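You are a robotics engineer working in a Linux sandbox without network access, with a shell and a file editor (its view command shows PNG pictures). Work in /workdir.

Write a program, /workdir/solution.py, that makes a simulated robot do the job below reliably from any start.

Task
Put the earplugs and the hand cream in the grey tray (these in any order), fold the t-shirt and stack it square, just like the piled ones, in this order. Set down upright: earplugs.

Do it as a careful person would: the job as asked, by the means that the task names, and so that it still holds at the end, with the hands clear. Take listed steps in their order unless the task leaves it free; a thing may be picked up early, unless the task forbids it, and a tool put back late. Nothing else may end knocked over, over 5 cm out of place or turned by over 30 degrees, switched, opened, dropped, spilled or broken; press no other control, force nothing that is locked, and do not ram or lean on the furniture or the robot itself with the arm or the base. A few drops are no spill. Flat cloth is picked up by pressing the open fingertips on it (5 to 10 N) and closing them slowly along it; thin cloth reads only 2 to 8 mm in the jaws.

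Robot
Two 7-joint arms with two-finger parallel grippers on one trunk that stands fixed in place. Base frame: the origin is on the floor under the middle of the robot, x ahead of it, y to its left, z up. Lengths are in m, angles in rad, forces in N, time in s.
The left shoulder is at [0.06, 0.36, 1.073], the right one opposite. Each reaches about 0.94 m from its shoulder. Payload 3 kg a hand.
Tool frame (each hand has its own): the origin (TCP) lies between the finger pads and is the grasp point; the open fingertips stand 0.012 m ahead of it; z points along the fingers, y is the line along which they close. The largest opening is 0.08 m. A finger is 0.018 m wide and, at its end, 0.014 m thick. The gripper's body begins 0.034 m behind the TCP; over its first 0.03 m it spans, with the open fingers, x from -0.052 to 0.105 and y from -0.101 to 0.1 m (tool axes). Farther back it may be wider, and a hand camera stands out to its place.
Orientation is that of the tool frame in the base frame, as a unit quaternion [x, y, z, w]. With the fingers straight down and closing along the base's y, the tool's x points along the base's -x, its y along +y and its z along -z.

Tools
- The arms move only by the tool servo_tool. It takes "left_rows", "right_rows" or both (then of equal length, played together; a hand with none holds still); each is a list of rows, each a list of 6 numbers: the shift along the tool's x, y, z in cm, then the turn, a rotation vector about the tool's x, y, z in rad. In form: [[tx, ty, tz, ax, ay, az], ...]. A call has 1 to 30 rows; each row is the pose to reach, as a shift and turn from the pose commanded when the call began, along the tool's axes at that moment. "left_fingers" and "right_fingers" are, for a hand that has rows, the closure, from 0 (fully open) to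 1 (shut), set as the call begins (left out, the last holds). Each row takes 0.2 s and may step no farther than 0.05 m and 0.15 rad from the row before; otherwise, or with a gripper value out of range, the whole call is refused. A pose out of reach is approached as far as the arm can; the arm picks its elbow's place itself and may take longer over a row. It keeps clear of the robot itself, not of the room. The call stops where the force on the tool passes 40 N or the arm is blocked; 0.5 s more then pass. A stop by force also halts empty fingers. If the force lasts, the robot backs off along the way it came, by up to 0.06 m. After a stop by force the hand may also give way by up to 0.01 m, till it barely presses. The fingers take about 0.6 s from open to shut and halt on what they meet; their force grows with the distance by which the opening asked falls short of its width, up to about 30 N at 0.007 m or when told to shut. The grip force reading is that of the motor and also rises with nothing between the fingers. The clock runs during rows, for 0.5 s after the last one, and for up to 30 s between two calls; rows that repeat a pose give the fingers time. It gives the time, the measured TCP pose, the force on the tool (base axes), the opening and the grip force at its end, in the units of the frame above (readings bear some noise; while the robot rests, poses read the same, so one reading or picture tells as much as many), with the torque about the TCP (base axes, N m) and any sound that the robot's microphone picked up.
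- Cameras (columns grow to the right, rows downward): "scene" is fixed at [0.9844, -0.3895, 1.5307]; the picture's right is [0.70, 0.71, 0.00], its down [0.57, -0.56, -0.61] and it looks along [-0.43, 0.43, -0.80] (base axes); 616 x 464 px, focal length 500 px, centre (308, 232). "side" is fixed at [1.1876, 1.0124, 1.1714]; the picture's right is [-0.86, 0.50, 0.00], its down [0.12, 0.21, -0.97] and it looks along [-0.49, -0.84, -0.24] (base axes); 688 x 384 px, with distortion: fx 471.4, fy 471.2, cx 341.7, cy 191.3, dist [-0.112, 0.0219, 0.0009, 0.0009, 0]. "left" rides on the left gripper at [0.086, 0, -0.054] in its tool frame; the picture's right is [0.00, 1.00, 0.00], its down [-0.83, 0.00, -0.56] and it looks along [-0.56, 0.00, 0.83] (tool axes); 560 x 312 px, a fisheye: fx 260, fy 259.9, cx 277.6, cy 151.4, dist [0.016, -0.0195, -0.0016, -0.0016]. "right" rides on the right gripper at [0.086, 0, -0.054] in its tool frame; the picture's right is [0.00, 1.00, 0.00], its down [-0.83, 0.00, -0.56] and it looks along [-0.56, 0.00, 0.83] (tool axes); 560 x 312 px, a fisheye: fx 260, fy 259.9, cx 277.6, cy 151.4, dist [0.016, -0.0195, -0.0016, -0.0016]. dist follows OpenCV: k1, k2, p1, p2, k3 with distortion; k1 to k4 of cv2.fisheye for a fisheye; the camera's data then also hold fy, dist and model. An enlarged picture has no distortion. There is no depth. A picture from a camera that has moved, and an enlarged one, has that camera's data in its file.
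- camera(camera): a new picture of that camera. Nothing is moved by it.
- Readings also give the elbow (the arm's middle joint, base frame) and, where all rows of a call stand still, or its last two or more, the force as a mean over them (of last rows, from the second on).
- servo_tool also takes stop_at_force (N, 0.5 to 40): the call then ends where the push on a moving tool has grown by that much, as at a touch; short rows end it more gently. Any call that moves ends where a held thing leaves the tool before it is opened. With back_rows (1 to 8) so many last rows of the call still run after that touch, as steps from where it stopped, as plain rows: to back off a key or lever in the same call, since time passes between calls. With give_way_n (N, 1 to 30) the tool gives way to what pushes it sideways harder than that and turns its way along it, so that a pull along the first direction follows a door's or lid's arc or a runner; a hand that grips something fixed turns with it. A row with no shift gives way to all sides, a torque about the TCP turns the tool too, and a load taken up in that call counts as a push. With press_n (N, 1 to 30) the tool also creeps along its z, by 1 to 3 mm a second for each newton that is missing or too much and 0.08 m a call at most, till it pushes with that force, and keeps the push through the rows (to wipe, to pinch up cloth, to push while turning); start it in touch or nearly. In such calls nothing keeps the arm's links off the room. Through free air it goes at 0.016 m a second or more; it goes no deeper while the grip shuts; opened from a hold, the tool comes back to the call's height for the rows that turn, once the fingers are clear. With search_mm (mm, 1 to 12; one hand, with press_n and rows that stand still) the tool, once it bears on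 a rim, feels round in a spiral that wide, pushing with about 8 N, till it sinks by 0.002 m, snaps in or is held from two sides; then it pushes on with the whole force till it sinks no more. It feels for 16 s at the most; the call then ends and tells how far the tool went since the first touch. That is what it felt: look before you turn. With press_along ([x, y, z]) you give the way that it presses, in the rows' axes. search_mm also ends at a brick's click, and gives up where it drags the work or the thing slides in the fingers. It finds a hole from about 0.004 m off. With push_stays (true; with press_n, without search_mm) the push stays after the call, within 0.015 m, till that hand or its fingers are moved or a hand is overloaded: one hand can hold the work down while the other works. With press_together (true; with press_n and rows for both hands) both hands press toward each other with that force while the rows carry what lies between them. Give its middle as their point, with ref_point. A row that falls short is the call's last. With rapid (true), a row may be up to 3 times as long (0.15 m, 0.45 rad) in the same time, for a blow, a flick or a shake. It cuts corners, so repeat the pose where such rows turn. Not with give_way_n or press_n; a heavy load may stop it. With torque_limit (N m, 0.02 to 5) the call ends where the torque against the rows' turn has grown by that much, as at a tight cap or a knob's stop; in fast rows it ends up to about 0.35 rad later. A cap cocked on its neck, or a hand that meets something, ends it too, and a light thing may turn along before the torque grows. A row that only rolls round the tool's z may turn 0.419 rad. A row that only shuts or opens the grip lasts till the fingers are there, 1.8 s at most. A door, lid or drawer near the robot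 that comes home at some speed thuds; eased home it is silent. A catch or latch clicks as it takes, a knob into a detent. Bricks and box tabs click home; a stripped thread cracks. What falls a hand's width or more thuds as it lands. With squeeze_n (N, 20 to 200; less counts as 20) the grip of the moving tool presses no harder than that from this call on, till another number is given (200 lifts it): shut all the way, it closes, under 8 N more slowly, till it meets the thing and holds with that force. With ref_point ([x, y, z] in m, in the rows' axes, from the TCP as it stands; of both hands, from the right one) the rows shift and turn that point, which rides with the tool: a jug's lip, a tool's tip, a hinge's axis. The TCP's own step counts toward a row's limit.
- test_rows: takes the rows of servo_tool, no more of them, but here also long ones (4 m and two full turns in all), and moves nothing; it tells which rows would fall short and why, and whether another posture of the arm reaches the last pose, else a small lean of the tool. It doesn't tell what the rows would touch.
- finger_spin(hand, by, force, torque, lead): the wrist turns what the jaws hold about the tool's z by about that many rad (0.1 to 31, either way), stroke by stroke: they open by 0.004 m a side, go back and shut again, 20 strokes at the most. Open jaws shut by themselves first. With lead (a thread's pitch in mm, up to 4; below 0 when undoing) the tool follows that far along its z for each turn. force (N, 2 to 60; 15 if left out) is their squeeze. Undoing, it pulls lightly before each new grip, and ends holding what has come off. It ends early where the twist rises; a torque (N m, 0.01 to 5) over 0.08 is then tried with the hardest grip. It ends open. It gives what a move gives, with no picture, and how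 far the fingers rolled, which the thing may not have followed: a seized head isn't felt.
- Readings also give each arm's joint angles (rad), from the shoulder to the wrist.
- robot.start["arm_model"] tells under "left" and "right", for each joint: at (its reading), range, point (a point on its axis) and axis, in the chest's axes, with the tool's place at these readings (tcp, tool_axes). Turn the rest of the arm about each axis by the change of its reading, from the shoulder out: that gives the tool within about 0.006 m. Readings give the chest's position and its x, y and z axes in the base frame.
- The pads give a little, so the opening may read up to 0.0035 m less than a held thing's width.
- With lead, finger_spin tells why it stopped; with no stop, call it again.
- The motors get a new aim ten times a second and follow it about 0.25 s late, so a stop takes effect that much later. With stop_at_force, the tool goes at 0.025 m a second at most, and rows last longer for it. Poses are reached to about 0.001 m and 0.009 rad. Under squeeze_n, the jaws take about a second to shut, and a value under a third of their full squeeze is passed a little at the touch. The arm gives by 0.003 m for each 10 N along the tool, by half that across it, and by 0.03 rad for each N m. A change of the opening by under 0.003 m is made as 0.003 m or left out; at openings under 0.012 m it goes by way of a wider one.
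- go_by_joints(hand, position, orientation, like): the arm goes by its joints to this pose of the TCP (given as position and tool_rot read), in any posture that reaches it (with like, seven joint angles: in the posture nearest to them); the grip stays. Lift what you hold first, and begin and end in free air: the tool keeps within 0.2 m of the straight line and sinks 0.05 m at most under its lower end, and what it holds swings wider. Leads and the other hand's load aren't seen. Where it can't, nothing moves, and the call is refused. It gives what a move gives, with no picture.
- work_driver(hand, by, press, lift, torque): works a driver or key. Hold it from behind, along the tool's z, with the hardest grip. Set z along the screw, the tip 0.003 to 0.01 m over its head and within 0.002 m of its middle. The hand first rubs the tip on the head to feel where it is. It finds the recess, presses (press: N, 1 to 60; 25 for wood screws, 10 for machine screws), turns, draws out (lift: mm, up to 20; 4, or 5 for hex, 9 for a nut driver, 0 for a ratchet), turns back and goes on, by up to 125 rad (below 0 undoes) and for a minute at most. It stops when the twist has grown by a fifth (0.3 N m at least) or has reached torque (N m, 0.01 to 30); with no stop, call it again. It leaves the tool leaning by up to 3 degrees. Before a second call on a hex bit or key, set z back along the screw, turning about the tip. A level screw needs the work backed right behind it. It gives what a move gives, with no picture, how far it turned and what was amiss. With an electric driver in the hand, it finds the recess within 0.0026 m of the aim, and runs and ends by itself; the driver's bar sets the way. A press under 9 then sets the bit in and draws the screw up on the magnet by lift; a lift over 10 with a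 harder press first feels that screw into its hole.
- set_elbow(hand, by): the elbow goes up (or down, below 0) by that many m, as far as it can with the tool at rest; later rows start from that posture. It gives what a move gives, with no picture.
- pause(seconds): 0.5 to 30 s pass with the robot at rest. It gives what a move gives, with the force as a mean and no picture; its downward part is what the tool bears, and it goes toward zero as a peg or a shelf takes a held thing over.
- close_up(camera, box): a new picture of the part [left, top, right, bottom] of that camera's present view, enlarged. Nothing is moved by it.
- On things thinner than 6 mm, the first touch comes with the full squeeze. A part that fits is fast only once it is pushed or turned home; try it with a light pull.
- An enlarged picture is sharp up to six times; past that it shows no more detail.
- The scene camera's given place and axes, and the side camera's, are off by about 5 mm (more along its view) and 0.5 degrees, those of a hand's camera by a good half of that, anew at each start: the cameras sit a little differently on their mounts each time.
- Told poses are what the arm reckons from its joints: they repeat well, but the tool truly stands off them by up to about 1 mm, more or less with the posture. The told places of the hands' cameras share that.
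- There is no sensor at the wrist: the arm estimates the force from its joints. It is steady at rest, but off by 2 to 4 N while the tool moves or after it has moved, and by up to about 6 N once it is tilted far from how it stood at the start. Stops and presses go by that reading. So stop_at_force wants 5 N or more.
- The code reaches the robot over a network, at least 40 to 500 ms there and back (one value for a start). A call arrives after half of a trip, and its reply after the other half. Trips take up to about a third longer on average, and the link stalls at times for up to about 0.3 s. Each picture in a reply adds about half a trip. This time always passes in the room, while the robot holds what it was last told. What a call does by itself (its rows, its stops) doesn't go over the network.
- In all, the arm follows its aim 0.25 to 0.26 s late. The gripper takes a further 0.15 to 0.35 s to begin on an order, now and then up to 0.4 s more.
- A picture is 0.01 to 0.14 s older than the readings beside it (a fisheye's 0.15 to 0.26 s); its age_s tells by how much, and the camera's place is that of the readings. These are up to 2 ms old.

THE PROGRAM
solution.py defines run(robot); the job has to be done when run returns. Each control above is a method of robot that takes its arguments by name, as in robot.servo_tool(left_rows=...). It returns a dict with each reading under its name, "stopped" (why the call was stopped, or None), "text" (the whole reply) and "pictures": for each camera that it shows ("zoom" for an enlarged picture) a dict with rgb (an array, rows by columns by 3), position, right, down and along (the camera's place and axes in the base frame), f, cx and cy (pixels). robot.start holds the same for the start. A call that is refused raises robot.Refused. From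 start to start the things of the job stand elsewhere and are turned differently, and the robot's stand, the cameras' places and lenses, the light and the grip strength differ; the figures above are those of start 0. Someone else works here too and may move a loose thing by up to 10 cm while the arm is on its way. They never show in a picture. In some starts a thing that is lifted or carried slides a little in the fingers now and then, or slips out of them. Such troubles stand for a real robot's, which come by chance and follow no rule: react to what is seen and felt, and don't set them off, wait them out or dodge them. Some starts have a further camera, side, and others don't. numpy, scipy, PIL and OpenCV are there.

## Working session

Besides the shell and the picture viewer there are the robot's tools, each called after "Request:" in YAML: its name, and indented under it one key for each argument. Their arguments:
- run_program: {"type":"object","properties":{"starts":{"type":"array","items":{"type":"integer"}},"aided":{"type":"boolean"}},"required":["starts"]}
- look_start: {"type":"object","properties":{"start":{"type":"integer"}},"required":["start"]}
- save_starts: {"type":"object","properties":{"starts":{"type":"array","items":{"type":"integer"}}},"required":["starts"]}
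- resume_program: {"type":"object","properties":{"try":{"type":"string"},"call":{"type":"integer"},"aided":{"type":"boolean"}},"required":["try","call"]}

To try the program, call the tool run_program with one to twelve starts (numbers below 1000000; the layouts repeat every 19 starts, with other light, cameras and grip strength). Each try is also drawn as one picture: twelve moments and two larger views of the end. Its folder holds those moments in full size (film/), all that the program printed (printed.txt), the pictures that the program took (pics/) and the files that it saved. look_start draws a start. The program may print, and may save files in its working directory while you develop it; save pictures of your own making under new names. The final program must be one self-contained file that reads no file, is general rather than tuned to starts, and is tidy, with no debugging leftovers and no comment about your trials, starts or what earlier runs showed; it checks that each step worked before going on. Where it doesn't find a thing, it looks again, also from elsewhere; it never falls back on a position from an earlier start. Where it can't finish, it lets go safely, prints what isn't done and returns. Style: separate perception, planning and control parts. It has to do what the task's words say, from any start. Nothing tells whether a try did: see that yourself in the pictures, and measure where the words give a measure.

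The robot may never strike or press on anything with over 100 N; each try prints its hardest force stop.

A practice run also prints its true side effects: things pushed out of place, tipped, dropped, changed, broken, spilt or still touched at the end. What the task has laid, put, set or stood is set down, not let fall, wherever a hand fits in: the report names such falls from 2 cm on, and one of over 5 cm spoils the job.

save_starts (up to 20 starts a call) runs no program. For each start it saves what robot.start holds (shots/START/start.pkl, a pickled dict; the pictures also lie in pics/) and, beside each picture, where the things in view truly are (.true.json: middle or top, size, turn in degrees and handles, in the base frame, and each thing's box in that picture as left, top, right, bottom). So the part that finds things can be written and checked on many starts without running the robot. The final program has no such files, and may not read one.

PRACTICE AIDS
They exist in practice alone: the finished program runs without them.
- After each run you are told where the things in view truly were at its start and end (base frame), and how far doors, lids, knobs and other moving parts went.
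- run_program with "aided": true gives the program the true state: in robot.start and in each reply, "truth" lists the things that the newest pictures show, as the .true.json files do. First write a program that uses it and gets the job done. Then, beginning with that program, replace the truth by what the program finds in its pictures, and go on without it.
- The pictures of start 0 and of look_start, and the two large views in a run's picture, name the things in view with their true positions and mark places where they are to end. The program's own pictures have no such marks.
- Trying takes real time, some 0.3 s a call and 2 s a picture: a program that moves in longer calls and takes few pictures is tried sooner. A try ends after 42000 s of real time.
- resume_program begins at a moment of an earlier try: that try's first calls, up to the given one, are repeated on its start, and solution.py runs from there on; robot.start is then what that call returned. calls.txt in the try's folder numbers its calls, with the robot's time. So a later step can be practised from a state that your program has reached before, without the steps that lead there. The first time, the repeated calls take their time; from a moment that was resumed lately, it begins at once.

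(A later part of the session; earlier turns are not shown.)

```bash
cd /workdir && cat src/b_see.py
```

```text
# ---------------------------------------------------------------------------------- perception

class Picture:
    """A hand camera's picture, as maps that are positive where a colour shows."""

    def __init__(self, data, opening, z, mount_shift=(0, 0, 0)):
        self.data = data
        self.axes = np.array([data["right"], data["down"], data["along"]], float)
        self.eye = data["position"] + np.asarray(mount_shift) @ self.axes
        rgb = data["rgb"].astype(np.float32) + 3
        self.maps = {"seen": self._clear_view(opening).astype(np.float32), "rgb": rgb}
        table = self.sample("rgb", lifted(Grid((0.56, 1.1), (-0.9, 0.5), 0.01).points, z)).reshape(-1, 3)
        table = table[np.isfinite(table[:, 0])]
        if len(table) < 20:
            table = rgb.reshape(-1, 3)
        white = np.median(table[table.sum(1) >= np.percentile(table.sum(1), 70)], 0)
        red, green, blue = np.moveaxis(rgb / white, -1, 0)
        self.maps["blue"] = np.minimum(blue - 1.45 * red, blue - 1.1 * green)
        self.maps["orange"] = np.minimum.reduce([red - 1.12 * green, red - 1.22 * blue, 3 * green - red])
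        self.maps["green"] = np.minimum(green - 1.35 * red, green - 1.2 * blue)
        self.maps["light"] = (red + green + blue) / 3

    def _clear_view(self, opening):
        """The pixels that lie inside the lens circle and are not hidden by the fingers."""
        data = self.data
        rows, columns = np.indices(data["rgb"].shape[:2])
        u, v = (columns - data["cx"]) / data["f"], (rows - data["cy"]) / data["f"]
        between_fingers = (abs(u) < 4 * opening - 0.06) & (v < 0.48)
        return (np.hypot(u, v) < 1.04) & ((v < 0.2) | between_fingers) & (rows > 0)

    def pixels(self, points):
        data = self.data
        x, y, z = np.moveaxis((points - self.eye) @ self.axes.T, -1, 0)
        radius = np.hypot(x, y) + 1e-9
        angle = np.minimum(np.arctan2(radius, z), 1.3)
        scale = angle * np.polyval([*data["dist"][::-1], 1], angle ** 2) / radius
        return data["cx"] + data["f"] * x * scale, data["cy"] + data["fy"] * y * scale

    def sample(self, name, points):
        """A map's values at a two-dimensional array of points; nan where they are out of view."""
        u, v = (c.astype(np.float32) for c in self.pixels(points))
        values = cv2.remap(self.maps[name].astype(np.float32), u, v, cv2.INTER_LINEAR)
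        values[cv2.remap(self.maps["seen"], u, v, cv2.INTER_LINEAR) < 0.99] = np.nan
        return values

    def shadow(self, points, z):
        """Where points appear on the level plane at height z."""
        offset = points - self.eye
        return (self.eye + offset * (z - self.eye[2]) / offset[..., 2:])[..., :2]


class Grid:
    """A raster over a part of the table, with x along its rows and y down its columns."""

    def __init__(self, xs, ys, cell):
        self.origin, self.cell = np.array([xs[0], ys[0]]), cell
        self.points = np.stack(np.meshgrid(np.arange(*xs, cell), np.arange(*ys, cell)), -1)
        self.x, self.y = self.points[..., 0], self.points[..., 1]

    @classmethod
    def around(cls, centre, reach, cell):
        return cls((centre[0] - reach, centre[0] + reach), (centre[1] - reach, centre[1] + reach), cell)

    def view(self, pictures, name, z):
        """A map seen from above; the nearest camera counts most."""
        total, weights = 0, 1e-12
        for picture in pictures:
            values = picture.sample(name, lifted(self.points, z))
            weight = np.isfinite(values) * np.exp(-distance(self.points, picture.eye[:2]) / 0.06)
            total, weights = total + weight * np.nan_to_num(values), weights + weight
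        return np.where(weights > 1e-11, total / weights, np.nan)

    def hull(self, points):
        """The mask of the points' convex hull."""
        corners = cv2.convexHull(np.round((points - self.origin) / self.cell * 16).astype(np.int32))
        return cv2.fillConvexPoly(np.zeros(self.x.shape, np.uint8), corners, 1, shift=4) > 0

    def _disc(self, size):
        return cv2.getStructuringElement(cv2.MORPH_ELLIPSE, (int(size / self.cell) | 1,) * 2)

    def opened(self, mask, size):
        return cv2.morphologyEx(mask.astype(np.uint8), cv2.MORPH_OPEN, self._disc(size)) > 0

    def grown(self, mask, by):
        return cv2.dilate(mask.astype(np.uint8), self._disc(2 * by)) > 0

    def outlines(self, mask, least_area):
        """The anticlockwise outlines of a mask's patches, largest first."""
        found = cv2.findContours(mask.astype(np.uint8), cv2.RETR_EXTERNAL, cv2.CHAIN_APPROX_NONE)[0]
        found = [self.origin + self.cell * contour[::-1, 0] for contour in found]
        return sorted((line for line in found if area(line) > least_area), key=area, reverse=True)


def area(outline):
    return cross(outline, np.roll(outline, -1, 0)).sum() / 2


def bounding_box(outline):
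    centre, (length, width), angle = cv2.minAreaRect(outline.astype(np.float32))
    if width > length:
        length, width, angle = width, length, angle + 90
    return Box(Place(np.array(centre), wrap(angle, 180)), length, width)


def climb(score, start, steps, rounds=5):
    """The parameters near start with the best score, by a search with halving steps."""
    best, top = np.array(start, float), score(start)
    moves = np.vstack([np.diag(steps), -np.diag(steps)])
    for _ in range(rounds):
        for _ in range(20):
            scores = [score(best + move) for move in moves]
            if max(scores) <= top:
                break
            best, top = best + moves[np.argmax(scores)], max(scores)
        moves = moves / 2
    return best


def find_mount_shift(picture, tool):
    """How far the camera sits from its told place, in its own axes, going by the open pads."""
    pads = tool.point + np.array([[0.0007, side * FULL_OPENING / 2, 0.0176] for side in (-1, 1)]) @ tool.axes.T
    value = picture.data["rgb"].max(2).astype(np.float32)
    value /= np.percentile(value[100:200], 90)
    seen = []
    for side, u, v in zip((-1, 1), *picture.pixels(pads)):
        left, top = int(u) - 55 + 12 * side, int(v) - 25
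        window = cv2.resize(value[top:top + 80, left:left + 110], None, fx=4, fy=4)
        dark = cv2.morphologyEx((window < 0.33).astype(np.uint8), cv2.MORPH_OPEN, np.ones((25, 25), np.uint8))
        count, labels, stats, _ = cv2.connectedComponentsWithStats(dark)
        if count < 2:
            return None
        pad = labels == 1 + np.argmax(stats[1:, cv2.CC_STAT_AREA])
        inner = np.flatnonzero(pad.any(0))[0 if side > 0 else -1]
        tip = np.median(pad.take(inner + side * np.arange(50, 90, 4), 1, mode="clip").argmax(0))
        seen.append([left + inner / 4, top + tip / 4])

    def misfit(shift):
        return np.transpose(picture.pixels(pads - shift @ picture.axes)).ravel() - np.ravel(seen)

    fit = least_squares(misfit, np.zeros(3), x_scale=0.001)
    return fit.x if abs(fit.fun).max() < 1.5 and np.linalg.norm(fit.x) < 0.015 else None


def find_bench(pictures, z):
    """The table's front and left edges: long straight steps from its bright top to the floor."""
    grid = Grid((0.4, 0.85), (-0.3, 0.9), 0.002)
    light = grid.view(pictures, "light", z)
    rise = np.nan_to_num(light[:, 4:] - light[:, :-4]).clip(-0.15, 0.15).mean(0)
    front = grid.x[0, 2 + middle_of_peak(rise)]
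    fall = np.nan_to_num(light[:-4] - light[4:]).clip(-0.15, 0.15)[:, grid.x[0] > front].mean(1)
    left = grid.y[2 + middle_of_peak(fall), 0]
    return Bench(z, front, left) if min(rise.max(), fall.max()) > 0.04 else None


def middle_of_peak(values):
    return np.argmax(np.convolve(values, [1, 2, 3, 2, 1], "same"))


def bench_grid(bench, cell):
    return Grid((bench.front + 0.004, 1.1), (-1.05, bench.left - 0.004), cell)


def find_bare_spot(pictures, bench):
    """The bare spot near the left arm that lies farthest from every thing on the table."""
    grid = bench_grid(bench, 0.005)
    taken = grid.opened(~(grid.view(pictures, "light", bench.z) > 0.8), 0.015)
    room = cv2.distanceTransform((~taken).astype(np.uint8), cv2.DIST_L2, 3) * grid.cell
    handy = (grid.x > bench.front + 0.03) & (grid.y < bench.left - 0.03)
    handy &= distance(grid.points, SHOULDER["left"][:2]) < 0.76
    return grid.points.reshape(-1, 2)[np.argmax(room * handy)]


def jar_skin(jar):
    """Points on the coloured parts of a jar, from its middle, and their normals scaled by area."""
    cell = 0.002
    around = unit(np.arange(0, 360, np.degrees(cell / jar.radius)))
    heights = np.concatenate([np.arange(low + cell / 2, high, cell) for low, high in jar.bands])
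    lid = Grid.around((0, 0), jar.radius, cell).points.reshape(-1, 2)
    lid = lid[distance(lid, 0) < jar.radius]
    points = np.vstack([lifted(lid, jar.height), *(lifted(jar.radius * around, height) for height in heights)])
    normals = np.vstack([lifted(0 * lid, 1), *[lifted(around, 0)] * len(heights)])
    return points - [0, 0, jar.height / 2], normals * cell ** 2


def find_jar(picture, bench, jar):
    """How a jar lies, or None: it is tipped by 0, 90 or 180 degrees, its lid toward the angle."""
    grid, middle = bench_grid(bench, 0.002), bench.z + jar.height / 2
    behind = picture.shadow(lifted(grid.points, middle), bench.z)
    on_bench = (behind[..., 0] > bench.front) & (behind[..., 1] < bench.left - 0.01)
    mask = grid.grown(grid.opened((grid.view([picture], jar.colour, middle) > 0.01) & on_bench, 0.004), 0.006)
    boxes = [bounding_box(patch) for patch in grid.outlines(mask, jar.radius ** 2)]
    boxes = [box for box in boxes if box.width > 0.018 and box.length < 0.16]
    points, normals = jar_skin(jar)

    def agreement(tip, x, y, angle=0):
        """How much of the jar's colour would show where it is seen, and how much in all."""
        turn = Rotation.from_euler("yz", (tip, angle), degrees=True).as_matrix()
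        skin = points @ turn.T + (x, y, bench.z + jar.radius if tip == 90 else middle)
        sight = picture.eye - skin
        shown = ((normals @ turn.T * sight).sum(1) / distance(sight, 0) ** 3).clip(0)
        return shown @ np.nan_to_num(picture.sample(jar.colour, skin[None])[0] / 0.12).clip(-1, 1), shown.sum()

    def fit(tip, *start):
        return tip, *climb(lambda place: agreement(tip, *place)[0], start, [0.006, 0.006, 12][:len(start)], 4)

    for centre in (box.place.centre for box in boxes[:2]):
        best = fit(0, *centre)
        if jar.must_stand and np.divide(*agreement(*best)) < 0.75:
            fits = [best, *(fit(90, *centre, angle) for angle in range(0, 360, 45)),
                    *(fit(180, *centre + 0.01 * unit(angle)) for angle in range(0, 360, 90))]
            best = max(fits, key=lambda lie: agreement(*lie)[0])
        note("jar", jar.name, np.array(best), np.divide(*agreement(*best)))
        if np.divide(*agreement(*best)) > 0.25:
            return Lie(np.array(best[1:3]), wrap(best[3]) if best[0] == 90 else 0, best[0])
    return None


def fit_box(picture, guess, kind, foot, top, resize=False):
    """Fit a box that stands between two heights to its outline; also gives the share that fits."""
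    (centre, angle), length, width = guess
    for reach in kind.reaches:
        offsets = np.arange(-reach, reach, 0.001)
        slopes, misses, in_view = [], [], 0
        for side, (depth, span) in enumerate([(length, width), (width, length)] * 2):
            edge = Place(centre + unit(angle + 90 * side) * depth / 2, angle + 90 * side)
            stations = np.linspace(-0.42, 0.42, 19)
            stations = span * stations[abs(stations) >= kind.notch * (side == 0)]
            faces_camera = local(edge, picture.eye[:2])[0] > 0
            points = lifted(spot(edge, offsets[None], stations[:, None]), foot if faces_camera else top)
            for station, profile in zip(stations, picture.sample(kind.map, points)):
                in_view += np.isfinite(profile[abs(offsets) < 0.006]).all()
                ends = kind.find_ends(profile)
                if len(ends):
                    slopes.append([*unit(edge.angle), -station, resize * (1 - side % 2) / 2, resize * (side % 2) / 2])
                    misses.append(min(offsets[ends] + 0.0005, key=abs))
        if len(misses) < 18:
            return guess, 0
        slopes, misses, weights = np.array(slopes), np.array(misses), np.ones(len(misses))
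        for _ in range(15):
            change = np.linalg.solve(slopes.T * weights @ slopes + 1e-6 * np.eye(5), slopes.T * weights @ misses)
            weights = 1 / (1 + ((slopes @ change - misses) / kind.tolerance) ** 2)
        centre, angle = centre + change[:2], angle + np.degrees(change[2])
        length, width = length + change[3], width + change[4]
    return Box(Place(centre, angle), length, width), (weights > 0.3).sum() / max(in_view, 32)


def best_fit(picture, guesses, kind, foot, top):
    """The best of the fits from several guesses, or None if none is good."""
    best, best_share = None, 0.55
    for guess in guesses:
        box, share = fit_box(picture, guess, kind, foot, top)
        if share > best_share:
            best, best_share = box, share
        if share > 0.8:
            break
    return best


def variations(box, shift):
    centre, angle = box.place
    changes = [(0, 0), (0, 20), (0, -20)] + [(shift * unit(way), 0) for way in (0, 90, 180, 270)]
    return [box._replace(place=Place(centre + move, angle + turn)) for move, turn in changes]


def cloth_ends(blue):
    """Where cloth gives way to something else along a profile."""
    return [i for i in np.flatnonzero((blue[:-1] > 0) & (blue[1:] <= 0))
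            if (blue[max(i - 8, 0):i] > 0).all() and not (blue[i + 1:i + 8] > 0).any()]


def wall_ends(light):
    """Where a dark wall gives way to the table along a profile."""
    step = np.nan_to_num((light[5:] - light[:-5]) * (light[:-5] < 0.8 * light[5:]) * (light[5:] > 0.55))
    return [np.argmax(step) + 2] if step.max() > 0.1 else []


PILE_OUTLINE = Outline("blue", cloth_ends, reaches=(0.07, 0.045, 0.03, 0.02), tolerance=0.004, notch=0.28)
TRAY_OUTLINE = Outline("light", wall_ends, reaches=(0.035, 0.02, 0.01), tolerance=0.002, notch=0)


def find_tray(picture, bench):
    """The tray's place, or None."""
    grid = bench_grid(bench, 0.002)
    coloured = np.any([grid.view([picture], name, bench.z) > 0 for name in ("blue", "orange", "green")], 0)
    dark = (grid.view([picture], "light", bench.z) < 0.58) & ~grid.grown(grid.opened(coloured, 0.006), 0.01)
    guesses = [guess for patch in grid.outlines(grid.grown(dark, 0.006), 0.004)[:3]
               for guess in variations(Box(bounding_box(patch).place, TRAY_LENGTH, TRAY_WIDTH), 0.03)]
    tray = best_fit(picture, guesses, TRAY_OUTLINE, bench.z, bench.z + TRAY_HEIGHT)
    return tray and tray.place._replace(angle=wrap(tray.place.angle, 180))


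def cloth_outlines(pictures, bench, height, grid=None, pile=None):
    """The outlines of the blue cloth, seen at a height above the table, without the pile."""
    grid = grid or Grid((bench.front - 0.05, 1.15), (-1.05, 0.6), 0.002)
    mask = grid.view(pictures, "blue", bench.z + height) > 0
    if pile:
        top = lifted(rectangle(pile.place, pile.length + 0.04, pile.width + 0.02), bench.z + ROUGH_PILE_HEIGHT)
        seen = [picture.shadow(top, bench.z + height) for picture in pictures[-1:]]
        mask &= ~grid.hull(np.vstack([top[:, :2], *seen]))
    return grid.outlines(grid.opened(mask, 2.5 * grid.cell), 0.01)


def follow_pile(picture, bench, guess, height=ROUGH_PILE_HEIGHT):
    """A pile of known size near where it is expected, or None."""
    return best_fit(picture, variations(guess, 0.07), PILE_OUTLINE, bench.z + 0.008, bench.z + height)


def find_pile(picture, bench):
    """The pile: the patch of cloth that fills a rectangle. Its angle points to the collar."""
    for outline in cloth_outlines([picture], bench, ROUGH_PILE_HEIGHT):
        place, length, width = bounding_box(outline)
        if area(outline) > 0.85 * length * width and 0.2 < width and length < 0.45:
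            along, across = local(place, outline)
            middle = along[abs(across) < 0.02]
            if middle.max() + middle.min() > 0:
                place = place._replace(angle=wrap(place.angle + 180))
            pile, share = fit_box(picture, Box(place, length, width), PILE_OUTLINE,
                                  bench.z + 0.008, bench.z + ROUGH_PILE_HEIGHT, resize=True)
            if share > 0.6:
                return pile
    return None


def evenly(outline, spacing=0.002):
    """An outline, lightly smoothed, with evenly spaced points."""
    smooth = np.mean([np.roll(outline, shift, 0) for shift in range(-2, 3)], 0)
    closed = np.vstack([smooth, smooth[:1]])
    way = np.r_[0, np.cumsum(distance(closed[1:], closed[:-1]))]
    stations = np.arange(0, way[-1], spacing)
    return np.stack([np.interp(stations, way, closed[:, axis]) for axis in (0, 1)], -1)


def corners(line, scale, least_turn):
    """The convex corners of an evenly spaced outline, judged over legs of the given length."""
    leg = max(2, round(scale / distance(line[0], line[1])))
    before, after = line - np.roll(line, leg, 0), np.roll(line, -leg, 0) - line
    turn = wrap(heading(after) - heading(before))
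    peak = np.max([np.roll(turn, shift) for shift in range(-leg, leg + 1)], 0)
    return [Corner(line[i], turn[i], heading(before[i]) + turn[i] / 2 + 90, i)
            for i in np.flatnonzero((turn >= peak) & (turn > least_turn))]


def corner_pairs(line, found, shortest, longest):
    """Pairs of corners on the side facing the robot, with the outline's depth between them."""
    for left in found:
        for right in found:
            span = right.point - left.point
            if shortest < np.linalg.norm(span) < longest and abs(wrap(heading(span) + 90)) < 30:
                place = Place((left.point + right.point) / 2, wrap(heading(span) + 90))
                between = np.roll(line, -left.index, 0)[:(right.index - left.index) % len(line)]
                yield place, np.linalg.norm(span), local(place, between)[0]


def find_cuffs(outline):
    """The two cuffs of the dropped shirt: the corner nearest to the robot and the one beside it."""
    line = evenly(outline, 0.001)
    blunt = corners(line, 0.03, 55)
    if not blunt:
        return None
    first = min(blunt, key=lambda corner: corner.point[0])
    beside = [corner for corner in corners(line, 0.009, 30) if 0.07 < distance(corner.point, first.point) < 0.16]
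    if not beside:
        return None
    return sorted([first, max(beside, key=lambda corner: corner.turn)], key=lambda corner: -corner.point[1])


def find_hem(outline):
    """The straight edge that faces the robot: the place of its middle and its length."""
    line = evenly(outline)
    edges = [(place, length) for place, length, depth in corner_pairs(line, corners(line, 0.04, 50), 0.38, 0.56)
             if abs(depth).max() < 0.025]
    return min(edges, key=lambda edge: edge[0].centre[0], default=None)


def find_collar(outline):
    """The place midway between the collar's two tips, with the angle that points down the shirt."""
    line = evenly(outline)
    necks = [place for place, _, depth in corner_pairs(line, corners(line, 0.02, 25), 0.12, 0.19)
             if 0.007 < depth.max() < 0.06 and depth.min() > -0.006]
    return min(necks, key=lambda place: place.centre[0], default=None)


def extent(outline, place, across, band=0.006):
    """How far along a place the outline begins and ends at a distance to its left."""
    along, side = local(place, outline)
    along = along[abs(side - across) < band]
    return (along.min(), along.max()) if len(along) else (np.nan, np.nan)


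def find_laid_hem(pictures, bench, y):
    """How far ahead the hem lies while the hands hold the rest of the shirt above it."""
    grid = Grid((bench.front - 0.04, 0.7), (y - 0.2, y + 0.2), 0.002)
    blue = grid.view(pictures, "blue", bench.z + 0.004)
    ends = [np.flatnonzero((row[:-1] <= 0) & (row[1:] > 0)) for row in blue]
    ends = [grid.x[0, found[-1]] for found in ends if len(found)]
    hem = np.median(ends) if len(ends) > 20 else bench.front
    return hem if hem > bench.front + 0.004 else bench.front - 0.02


def find_print(pictures, outline, z):
    """The place of the white lettering on the shirt's chest, or None."""
    grid = Grid.around(outline.mean(0), 0.25, 0.002)
    inside = ~grid.grown(~grid.hull(outline), 0.035)
    white = grid.opened(grid.view(pictures, "light", z) > 0.75, 0.004) & inside
    patches = grid.outlines(grid.grown(white, 0.01), 0.004)
    if not patches:
        return None
    place = bounding_box(patches[0]).place
    return place._replace(angle=wrap(place.angle + 90, 180))
```

```bash
cd /workdir && cat src/c_plan.py src/d_ctl.py
```

```text
# ------------------------------------------------------------------------------------ planning

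EASY_STRETCH, FULL_STRETCH = 0.69, 0.705
MIDDLE_YAW = {"left": -55, "right": 55}
PILE_GYRATION = (0.125, 0.145, 0.165)
PUSH_CREEP = 0.25
EASY_JOINTS = [0, 0.3, 0, 1.8, 0, 1.2, 0]


def tool_axes(angles):
    """The axes of a hand from its lean about x and y and its yaw, in radians."""
    turn = Rotation.from_rotvec([*angles[:2], 0]) * Rotation.from_euler("z", angles[2])
    return turn.as_matrix() @ np.diag([-1.0, 1, -1])


def tool_angles(hand, axes):
    """The inverse of tool_axes, with the yaw counted the way round that this wrist can turn."""
    lean = np.arccos(np.clip(-axes[2, 2], -1, 1)) * unit(heading(axes[:, 2]) - 90)
    yaw = heading(tool_axes([*lean, 0]).T @ axes[:, 0] * [1, -1, 1])
    return np.append(lean, np.radians(wrap(yaw - MIDDLE_YAW[hand]) + MIDDLE_YAW[hand]))


def pose(xy, z, yaw=0, tilt=0, toward=None):
    """A hand pointing down, turned by yaw, its fingers leaning by tilt toward a heading."""
    lean = tilt * unit((yaw if toward is None else toward) - 90)
    return Pose(lifted(xy, z), tool_axes(np.radians([*lean, yaw])))


def shifted(start, by):
    return Pose(start.point + by, start.axes)


def raised(start, by):
    return shifted(start, (0, 0, by))


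def stretch(hand, target):
    """The distance from the shoulder to the wrist's centre at a pose."""
    flange = target.point - 0.2104 * target.axes[:, 2] - SHOULDER[hand]
    axial = flange @ target.axes[:, 2]
    return np.hypot(axial, np.linalg.norm(flange - axial * target.axes[:, 2]) - 0.088)


def reaching(hand, xy, z, yaw=None, tilt=0, limit=EASY_STRETCH):
    """A pose that leans away from the shoulder by tilt, or as much more as it takes to get there."""
    outward = heading(xy - SHOULDER[hand][:2])
    poses = [pose(xy, z, outward if yaw is None else yaw, lean, outward) for lean in range(tilt, 90, 2)]
    stretches = np.array([stretch(hand, target) for target in poses])
    return poses[np.argmax(stretches <= max(limit, stretches.min() + 0.002))]


def abreast(x, y, z, half_span, tilt=0, yaws=(-90, 90)):
    """Both hands side by side, as when they hold up a cloth."""
    return {hand: reaching(hand, np.array([x, y + side * half_span]), z, yaw, tilt)
            for hand, side, yaw in zip(HANDS, (1, -1), yaws)}


def in_line(middle, angle, z, half_span, tilt=0):
    """Both hands on a line; the angle points from the right hand to the left one."""
    return {"left": reaching("left", middle + half_span * unit(angle), z, angle - 180, tilt, 0.70),
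            "right": reaching("right", middle - half_span * unit(angle), z, angle + 25, tilt, 0.70)}


def fingertips_at(target, gap):
    """The pose that has the lower edge of its fingertips a gap above the target's point."""
    lean = np.arccos(np.clip(-target.axes[2, 2], -1, 1))
    height = FINGERTIP * np.cos(lean) + 0.009 * np.sin(lean)
    return shifted(target, np.append(-FINGERTIP * target.axes[:2, 2], gap + height))


def plan_tracks(starts, legs, step):
    """The poses of each hand, row by row. A leg is a Swing or just the poses to go to."""
    paces = {"even": lambda s: s, "soft": lambda s: (1 - np.cos(np.pi * s)) / 2,
             "start": lambda s: 1 - np.cos(np.pi * s / 2), "stop": lambda s: np.sin(np.pi * s / 2)}
    legs = [leg if isinstance(leg, Swing) else Swing(None, "even", leg) for leg in legs]
    tracks = {hand: [starts[hand]] for hand in HANDS if any(hand in leg.poses for leg in legs)}
    for rows, pace, poses in legs:
        ends = {hand: np.array([[*point, *tool_angles(hand, axes)] for point, axes in (track[-1], poses.get(hand, track[-1]))])
                for hand, track in tracks.items()}
        rows = rows or 1 + int(max(max(distance(a[:3], b[:3]) / step, distance(a[3:], b[3:]) / 0.14) for a, b in ends.values()))
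        for hand, (start, end) in ends.items():
            way = start + np.outer(paces[pace](np.arange(1, rows + 1) / rows), end - start)
            tracks[hand] += [Pose(row[:3], tool_axes(row[3:])) for row in way]
    return tracks


def in_tray(jar, centre, tray):
    along, across = local(tray, centre)
    return abs(along) < TRAY_LENGTH / 2 - jar.radius + 0.01 and abs(across) < TRAY_WIDTH / 2 - jar.radius + 0.01


def plan_slot(jar, tray, other, other_centre):
    """The place in the tray where a jar and the fingers fit, with the hand's yaw as its angle."""
    along, across = Grid((-0.052, 0.053), (-0.016, 0.017), 0.002).points.reshape(-1, 2).T
    fingers = 0.02 if jar.turn else 0
    other_along, other_across = local(tray, other_centre)
    room = np.min([TRAY_LENGTH / 2 - TRAY_WALL - abs(along) - jar.radius - fingers,
                   TRAY_WIDTH / 2 - TRAY_WALL - abs(across) - jar.radius,
                   np.hypot((abs(along - other_along) - fingers).clip(0), across - other_across) - jar.radius - other.radius], 0)
    best = np.argmax(room.clip(None, 0.011) - 0.02 * np.hypot(along - jar.slot, across))
    return Place(spot(tray, along[best], across[best]), tray.angle + jar.turn)


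def plan_jar_move(centre, slot, z, obstacles):
    """The poses to take a standing jar and to set it down, with the open fingers well clear."""
    best, best_cost = None, np.inf
    for yaw in range(-135, 76, 15):
        for tilt in range(0, 31, 5):
            poses = pose(centre, z, yaw, tilt), pose(slot.centre, z, slot.angle, tilt)
            if max(stretch("left", target) for target in poses) <= FULL_STRETCH:
                fingers = centre + np.outer([-0.05, 0.05], unit(yaw + 90))
                room = distance(obstacles[:, None], fingers).min(initial=0.035)
                cost = tilt / 1500 + abs(yaw - slot.angle) / 30000 - room
                if cost < best_cost:
                    best, best_cost = poses, cost
                break
    return best


def plan_tray_hold(tray, jars):
    """The point of a long wall, as distances along and across the tray, that is clear of the jars."""
    def cost(point):
        inner_finger = spot(tray, point[0], point[1] / 2)
        room = min(distance(inner_finger, place.centre) - jar.radius for jar, place in jars.items())
        return 0.02 * (point[0] - point[1]) - min(room, 0.02)

    return min(((along, side * (TRAY_WIDTH - TRAY_WALL) / 2) for along in np.linspace(-0.062, 0.02, 9) for side in (1, -1)), key=cost)


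def misplacement(place, goal):
    """How far a place is from a goal, with 6 degrees counting as much as a centimetre."""
    return max(distance(place.centre, goal.centre), abs(wrap(place.angle - goal.angle)) / 600)


def plan_drag(pile, goal, bench, left_limit):
    """Where to press on the pile and the curve to drag that point along, as places of the finger.

    The pile turns about the finger as a trailer does. Curves are tried for several spreads of its
    friction, and the shortest one that ends at the goal's angle for all of them is taken.
    """
    start = pile.place
    pins = np.array([(0, 0)] + [(0.11 * size * a, 0.08 * size * b) for size in (0.3, 0.6, 1)
                                for a in (-1, 0, 1) for b in (-1, 0, 1) if a or b])
    bends = Grid((-0.36, 0.37), (-0.36, 0.37), 0.04).points.reshape(-1, 2)
    pins, bends = np.repeat(pins, len(bends), 0), np.tile(bends, (len(pins), 1))
    first, last = spot(start, *pins.T), spot(goal, *pins.T)
    s = np.linspace(0, 1, 25)[:, None, None]
    curves = first + s * (last - first) + 2 * s * (1 - s) * bends
    arm, bearing = np.linalg.norm(pins, axis=1), heading(pins)
    angles = [np.full((len(PILE_GYRATION), len(pins)), float(start.angle))]
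    for step in np.diff(curves, axis=0):
        lever = arm[:, None] * unit(angles[-1] + bearing)
        angles.append(angles[-1] + np.degrees(cross(lever, step) / (np.square(PILE_GYRATION)[:, None] + arm ** 2)))
    miss = np.mean(wrap(angles[-1] - goal.angle) ** 2, 0)
    angles = np.array(angles)[:, 1]
    centres = curves - arm[:, None] * unit(angles + bearing)
    sweep = centres[..., 1] + abs(unit(angles)[..., ::-1]) @ [pile.length / 2, pile.width / 2]
    excess = [distance(curves, SHOULDER["right"][:2]) - 0.785,
              bench.front + 0.03 - curves[..., 0],
              min(bench.front + 0.07, start.centre[0]) - centres[..., 0],
              min(start.centre[1], goal.centre[1]) - 0.1 - centres[..., 1],
              sweep - np.maximum(left_limit, np.maximum(sweep[0], sweep[-1]))]
    length = distance(curves[1:], curves[:-1]).sum(0)
    best = np.argmin(miss / 36 + length / 0.12 + arm / 0.2 + 400 * np.clip(excess, 0, None).max(1).sum(0))
    count = int(length[best] / 0.02) + 3
    way = np.r_[0, np.cumsum(distance(curves[1:, best], curves[:-1, best]))] + 1e-6 * np.arange(len(s))
    x, y, angle = (np.interp(np.linspace(0, way[-1], count), way, values)
                   for values in (*curves[:, best].T, angles[:, best]))
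    return [Place(np.array(point), turn - angle.mean()) for *point, turn in zip(x, y, angle)]


def plan_push(pile, goal):
    """The places that two fingers pass as they push the pile by its lower end, and where it stops.

    The pile follows the fingers like a cart. How sharply it turns is set by their offset from its
    middle and by the slant of their push, which also makes them creep along its rim.
    """
    def course(offset, first_slant, last_slant, length, steps=16):
        slants = np.linspace(first_slant, last_slant, steps)
        offsets = offset + PUSH_CREEP * np.r_[0, np.cumsum(slants)] * length / steps
        turns = np.degrees(-(offsets[1:] + slants * pile.length / 2) / PILE_GYRATION[1] ** 2 * length / steps)
        angles = pile.place.angle + np.r_[0, np.cumsum(turns)]
        headings = angles[1:] - turns / 2
        moves = (unit(headings) + slants[:, None] * unit(headings + 90)) * length / steps
        return Place(pile.place.centre + np.cumsum(np.vstack([[0, 0], moves]), 0), angles), offsets

    def misfit(plan):
        (centres, angles), _ = course(*plan)
        return [*(centres[-1] - goal.centre) / 0.01, wrap(angles[-1] - goal.angle) / 8, *plan[:3] / [0.15, 0.5, 0.5]]

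    most = np.array([pile.width / 2 - 0.08, 0.45, 0.45, 0.5])
    plan = least_squares(misfit, [0, 0, 0, 0.1], bounds=(most * [-1, -1, -1, 0], most), x_scale=most).x
    places, offsets = course(*plan, int(plan[3] / 0.015) + 2)
    fingers = spot(places, -pile.length / 2 - 0.012, offsets)
    return [Place(*place) for place in zip(fingers, places.angle)], Place(places.centre[-1], places.angle[-1])


# ------------------------------------------------------------------------------------- control

class Arms:
    """Moves the two hands and keeps the latest readings."""

    def __init__(self, robot):
        self.robot, self.reading = robot, robot.start

    def pose(self, hand):
        return Pose(np.array(self.reading[hand + "_position"], float),
                    Rotation.from_quat(self.reading[hand + "_tool_rot"]).as_matrix())

    def opening(self, hand):
        return self.reading[hand + "_opening"]

    def load(self, hand):
        return self.reading[hand + "_ft_force"][2]

    def _servo(self, rows, openings, options):
        call = {hand + "_rows": hand_rows for hand, hand_rows in rows.items()}
        call.update({hand + "_fingers": float(np.clip(1 - opening / FULL_OPENING, 0, 1))
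                     for hand, opening in (openings or {}).items() if hand in rows})
        try:
            self.reading = self.robot.servo_tool(**call, **options)
        except self.robot.Refused as refusal:
            raise Trouble(f"a move was refused: {refusal}") from refusal
        return self.reading["stopped"]

    def move(self, *legs, openings=None, step=0.048, **options):
        """Follow the legs. Tells whether a touch that was felt for ended the move."""
        tracks = plan_tracks({hand: self.pose(hand) for hand in HANDS}, legs, step)
        for first in range(0, len(next(iter(tracks.values()))) - 1, 30):
            rows = {}
            for hand, track in tracks.items():
                base = track[first]
                rows[hand] = [[*(100 * (point - base.point) @ base.axes).tolist(),
                               *Rotation.from_matrix(base.axes.T @ axes).as_rotvec().tolist()]
                              for point, axes in track[first + 1:first + 31]]
            rapid = any(distance(a.point, b.point) > 0.0495 or Rotation.from_matrix(a.axes.T @ b.axes).magnitude() > 0.148
                        for track in tracks.values() for a, b in zip(track[first:first + 30], track[first + 1:]))
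            stopped = self._servo(rows, openings, dict(options, rapid=True) if rapid else options)
            if stopped and "stop_at_force" in options:
                return True
            if stopped:
                raise Trouble(f"a move was stopped: {stopped}")
        for hand, track in tracks.items():
            if distance(self.pose(hand).point, track[-1].point) > 0.03:
                raise Trouble(f"the {hand} hand did not get where it should")
        return False

    def unwind(self, hand):
        """Bring the elbow back above the arm if it has swung aside. The hand must be in free air."""
        if abs(self.reading[hand + "_joint angles"][2]) > 0.45:
            try:
                self.reading = self.robot.go_by_joints(hand=hand, position=self.reading[hand + "_position"],
                                                       orientation=self.reading[hand + "_tool_rot"], like=EASY_JOINTS)
            except self.robot.Refused:
                self.reading = self.robot.set_elbow(hand=hand, by=0.3)

    def stay(self, hands, rows=1, openings=None, **options):
        self._servo({hand: [[0.0] * 6] * rows for hand in hands}, openings, options)

    def set_fingers(self, hands, opening, **options):
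        self.stay(hands, openings={hand: opening for hand in hands}, **options)

    def rise(self, hands, by):
        self.move({hand: raised(self.pose(hand), by) for hand in hands})

    def lower(self, hand, z, slack=0.008):
        """Go straight down to a height or a touch. Tells whether the hand came that near to the height."""
        for force in (5, 9):
            here = self.pose(hand)
            self.move({hand: raised(here, z - here.point[2])}, step=0.005, stop_at_force=force)
            if self.pose(hand).point[2] < z + slack:
                return True
        return False

    def release(self, hands, opening, away=(0, 0, 0.08)):
        self.set_fingers(hands, opening)
        self.move({hand: shifted(self.pose(hand), away) for hand in hands})

    def touch_down(self, hands, force):
        """Creep down until each hand presses on what lies under it."""
        for _ in range(8):
            self.stay(hands, 3, press_n=force)
            if min(self.load(hand) for hand in hands) > force - 2.5:
                return
        raise Trouble("nothing was felt under the fingers")

    def pinch(self, targets, opening=0.04, thickness=0.004, force=7):
        """Press the open fingertips on cloth at the targets and close them along it."""
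        contacts = {hand: fingertips_at(target, thickness) for hand, target in targets.items()}
        self.move(*({hand: raised(contact, gap) for hand, contact in contacts.items()} for gap in (0.05, 0.016, 0.005, 0)),
                  openings={hand: opening for hand in targets})
        self.touch_down(list(targets), force)
        self.set_fingers(list(targets), 0, press_n=force, squeeze_n=200)

    def drag(self, hand, places, top):
        """Press on a thing whose top is about that high and slide it. Tells the height felt."""
        start = pose(places[0].centre, top + FINGERTIP, places[0].angle)
        self.move(*({hand: raised(start, gap)} for gap in (0.07, 0.025, 0.01)), openings={hand: 0.02})
        self.touch_down([hand], 6)
        z = self.pose(hand).point[2]
        self.move(*({hand: pose(place.centre, z, place.angle)} for place in places[1:]), press_n=10)
        self.rise([hand], 0.08)
        return z - FINGERTIP

    def push(self, hand, places, z):
        """Push a thing along the table with the open fingers, their tips just above the height z."""
        places = [places[0]._replace(centre=spot(places[0], back, 0)) for back in (-0.04, -0.022, -0.008)] + places
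        poses = [fingertips_at(pose(place.centre, z, place.angle, 4), 0.003) for place in places]
        self.move(*({hand: raised(poses[0], gap)} for gap in (0.1, 0.02, 0)), openings={hand: FULL_OPENING})
        self.move(*({hand: target} for target in poses[1:]))
        back = shifted(poses[-1], np.append(-0.035 * unit(places[-1].angle), 0.005))
        self.move({hand: back}, {hand: raised(back, 0.1)})
```

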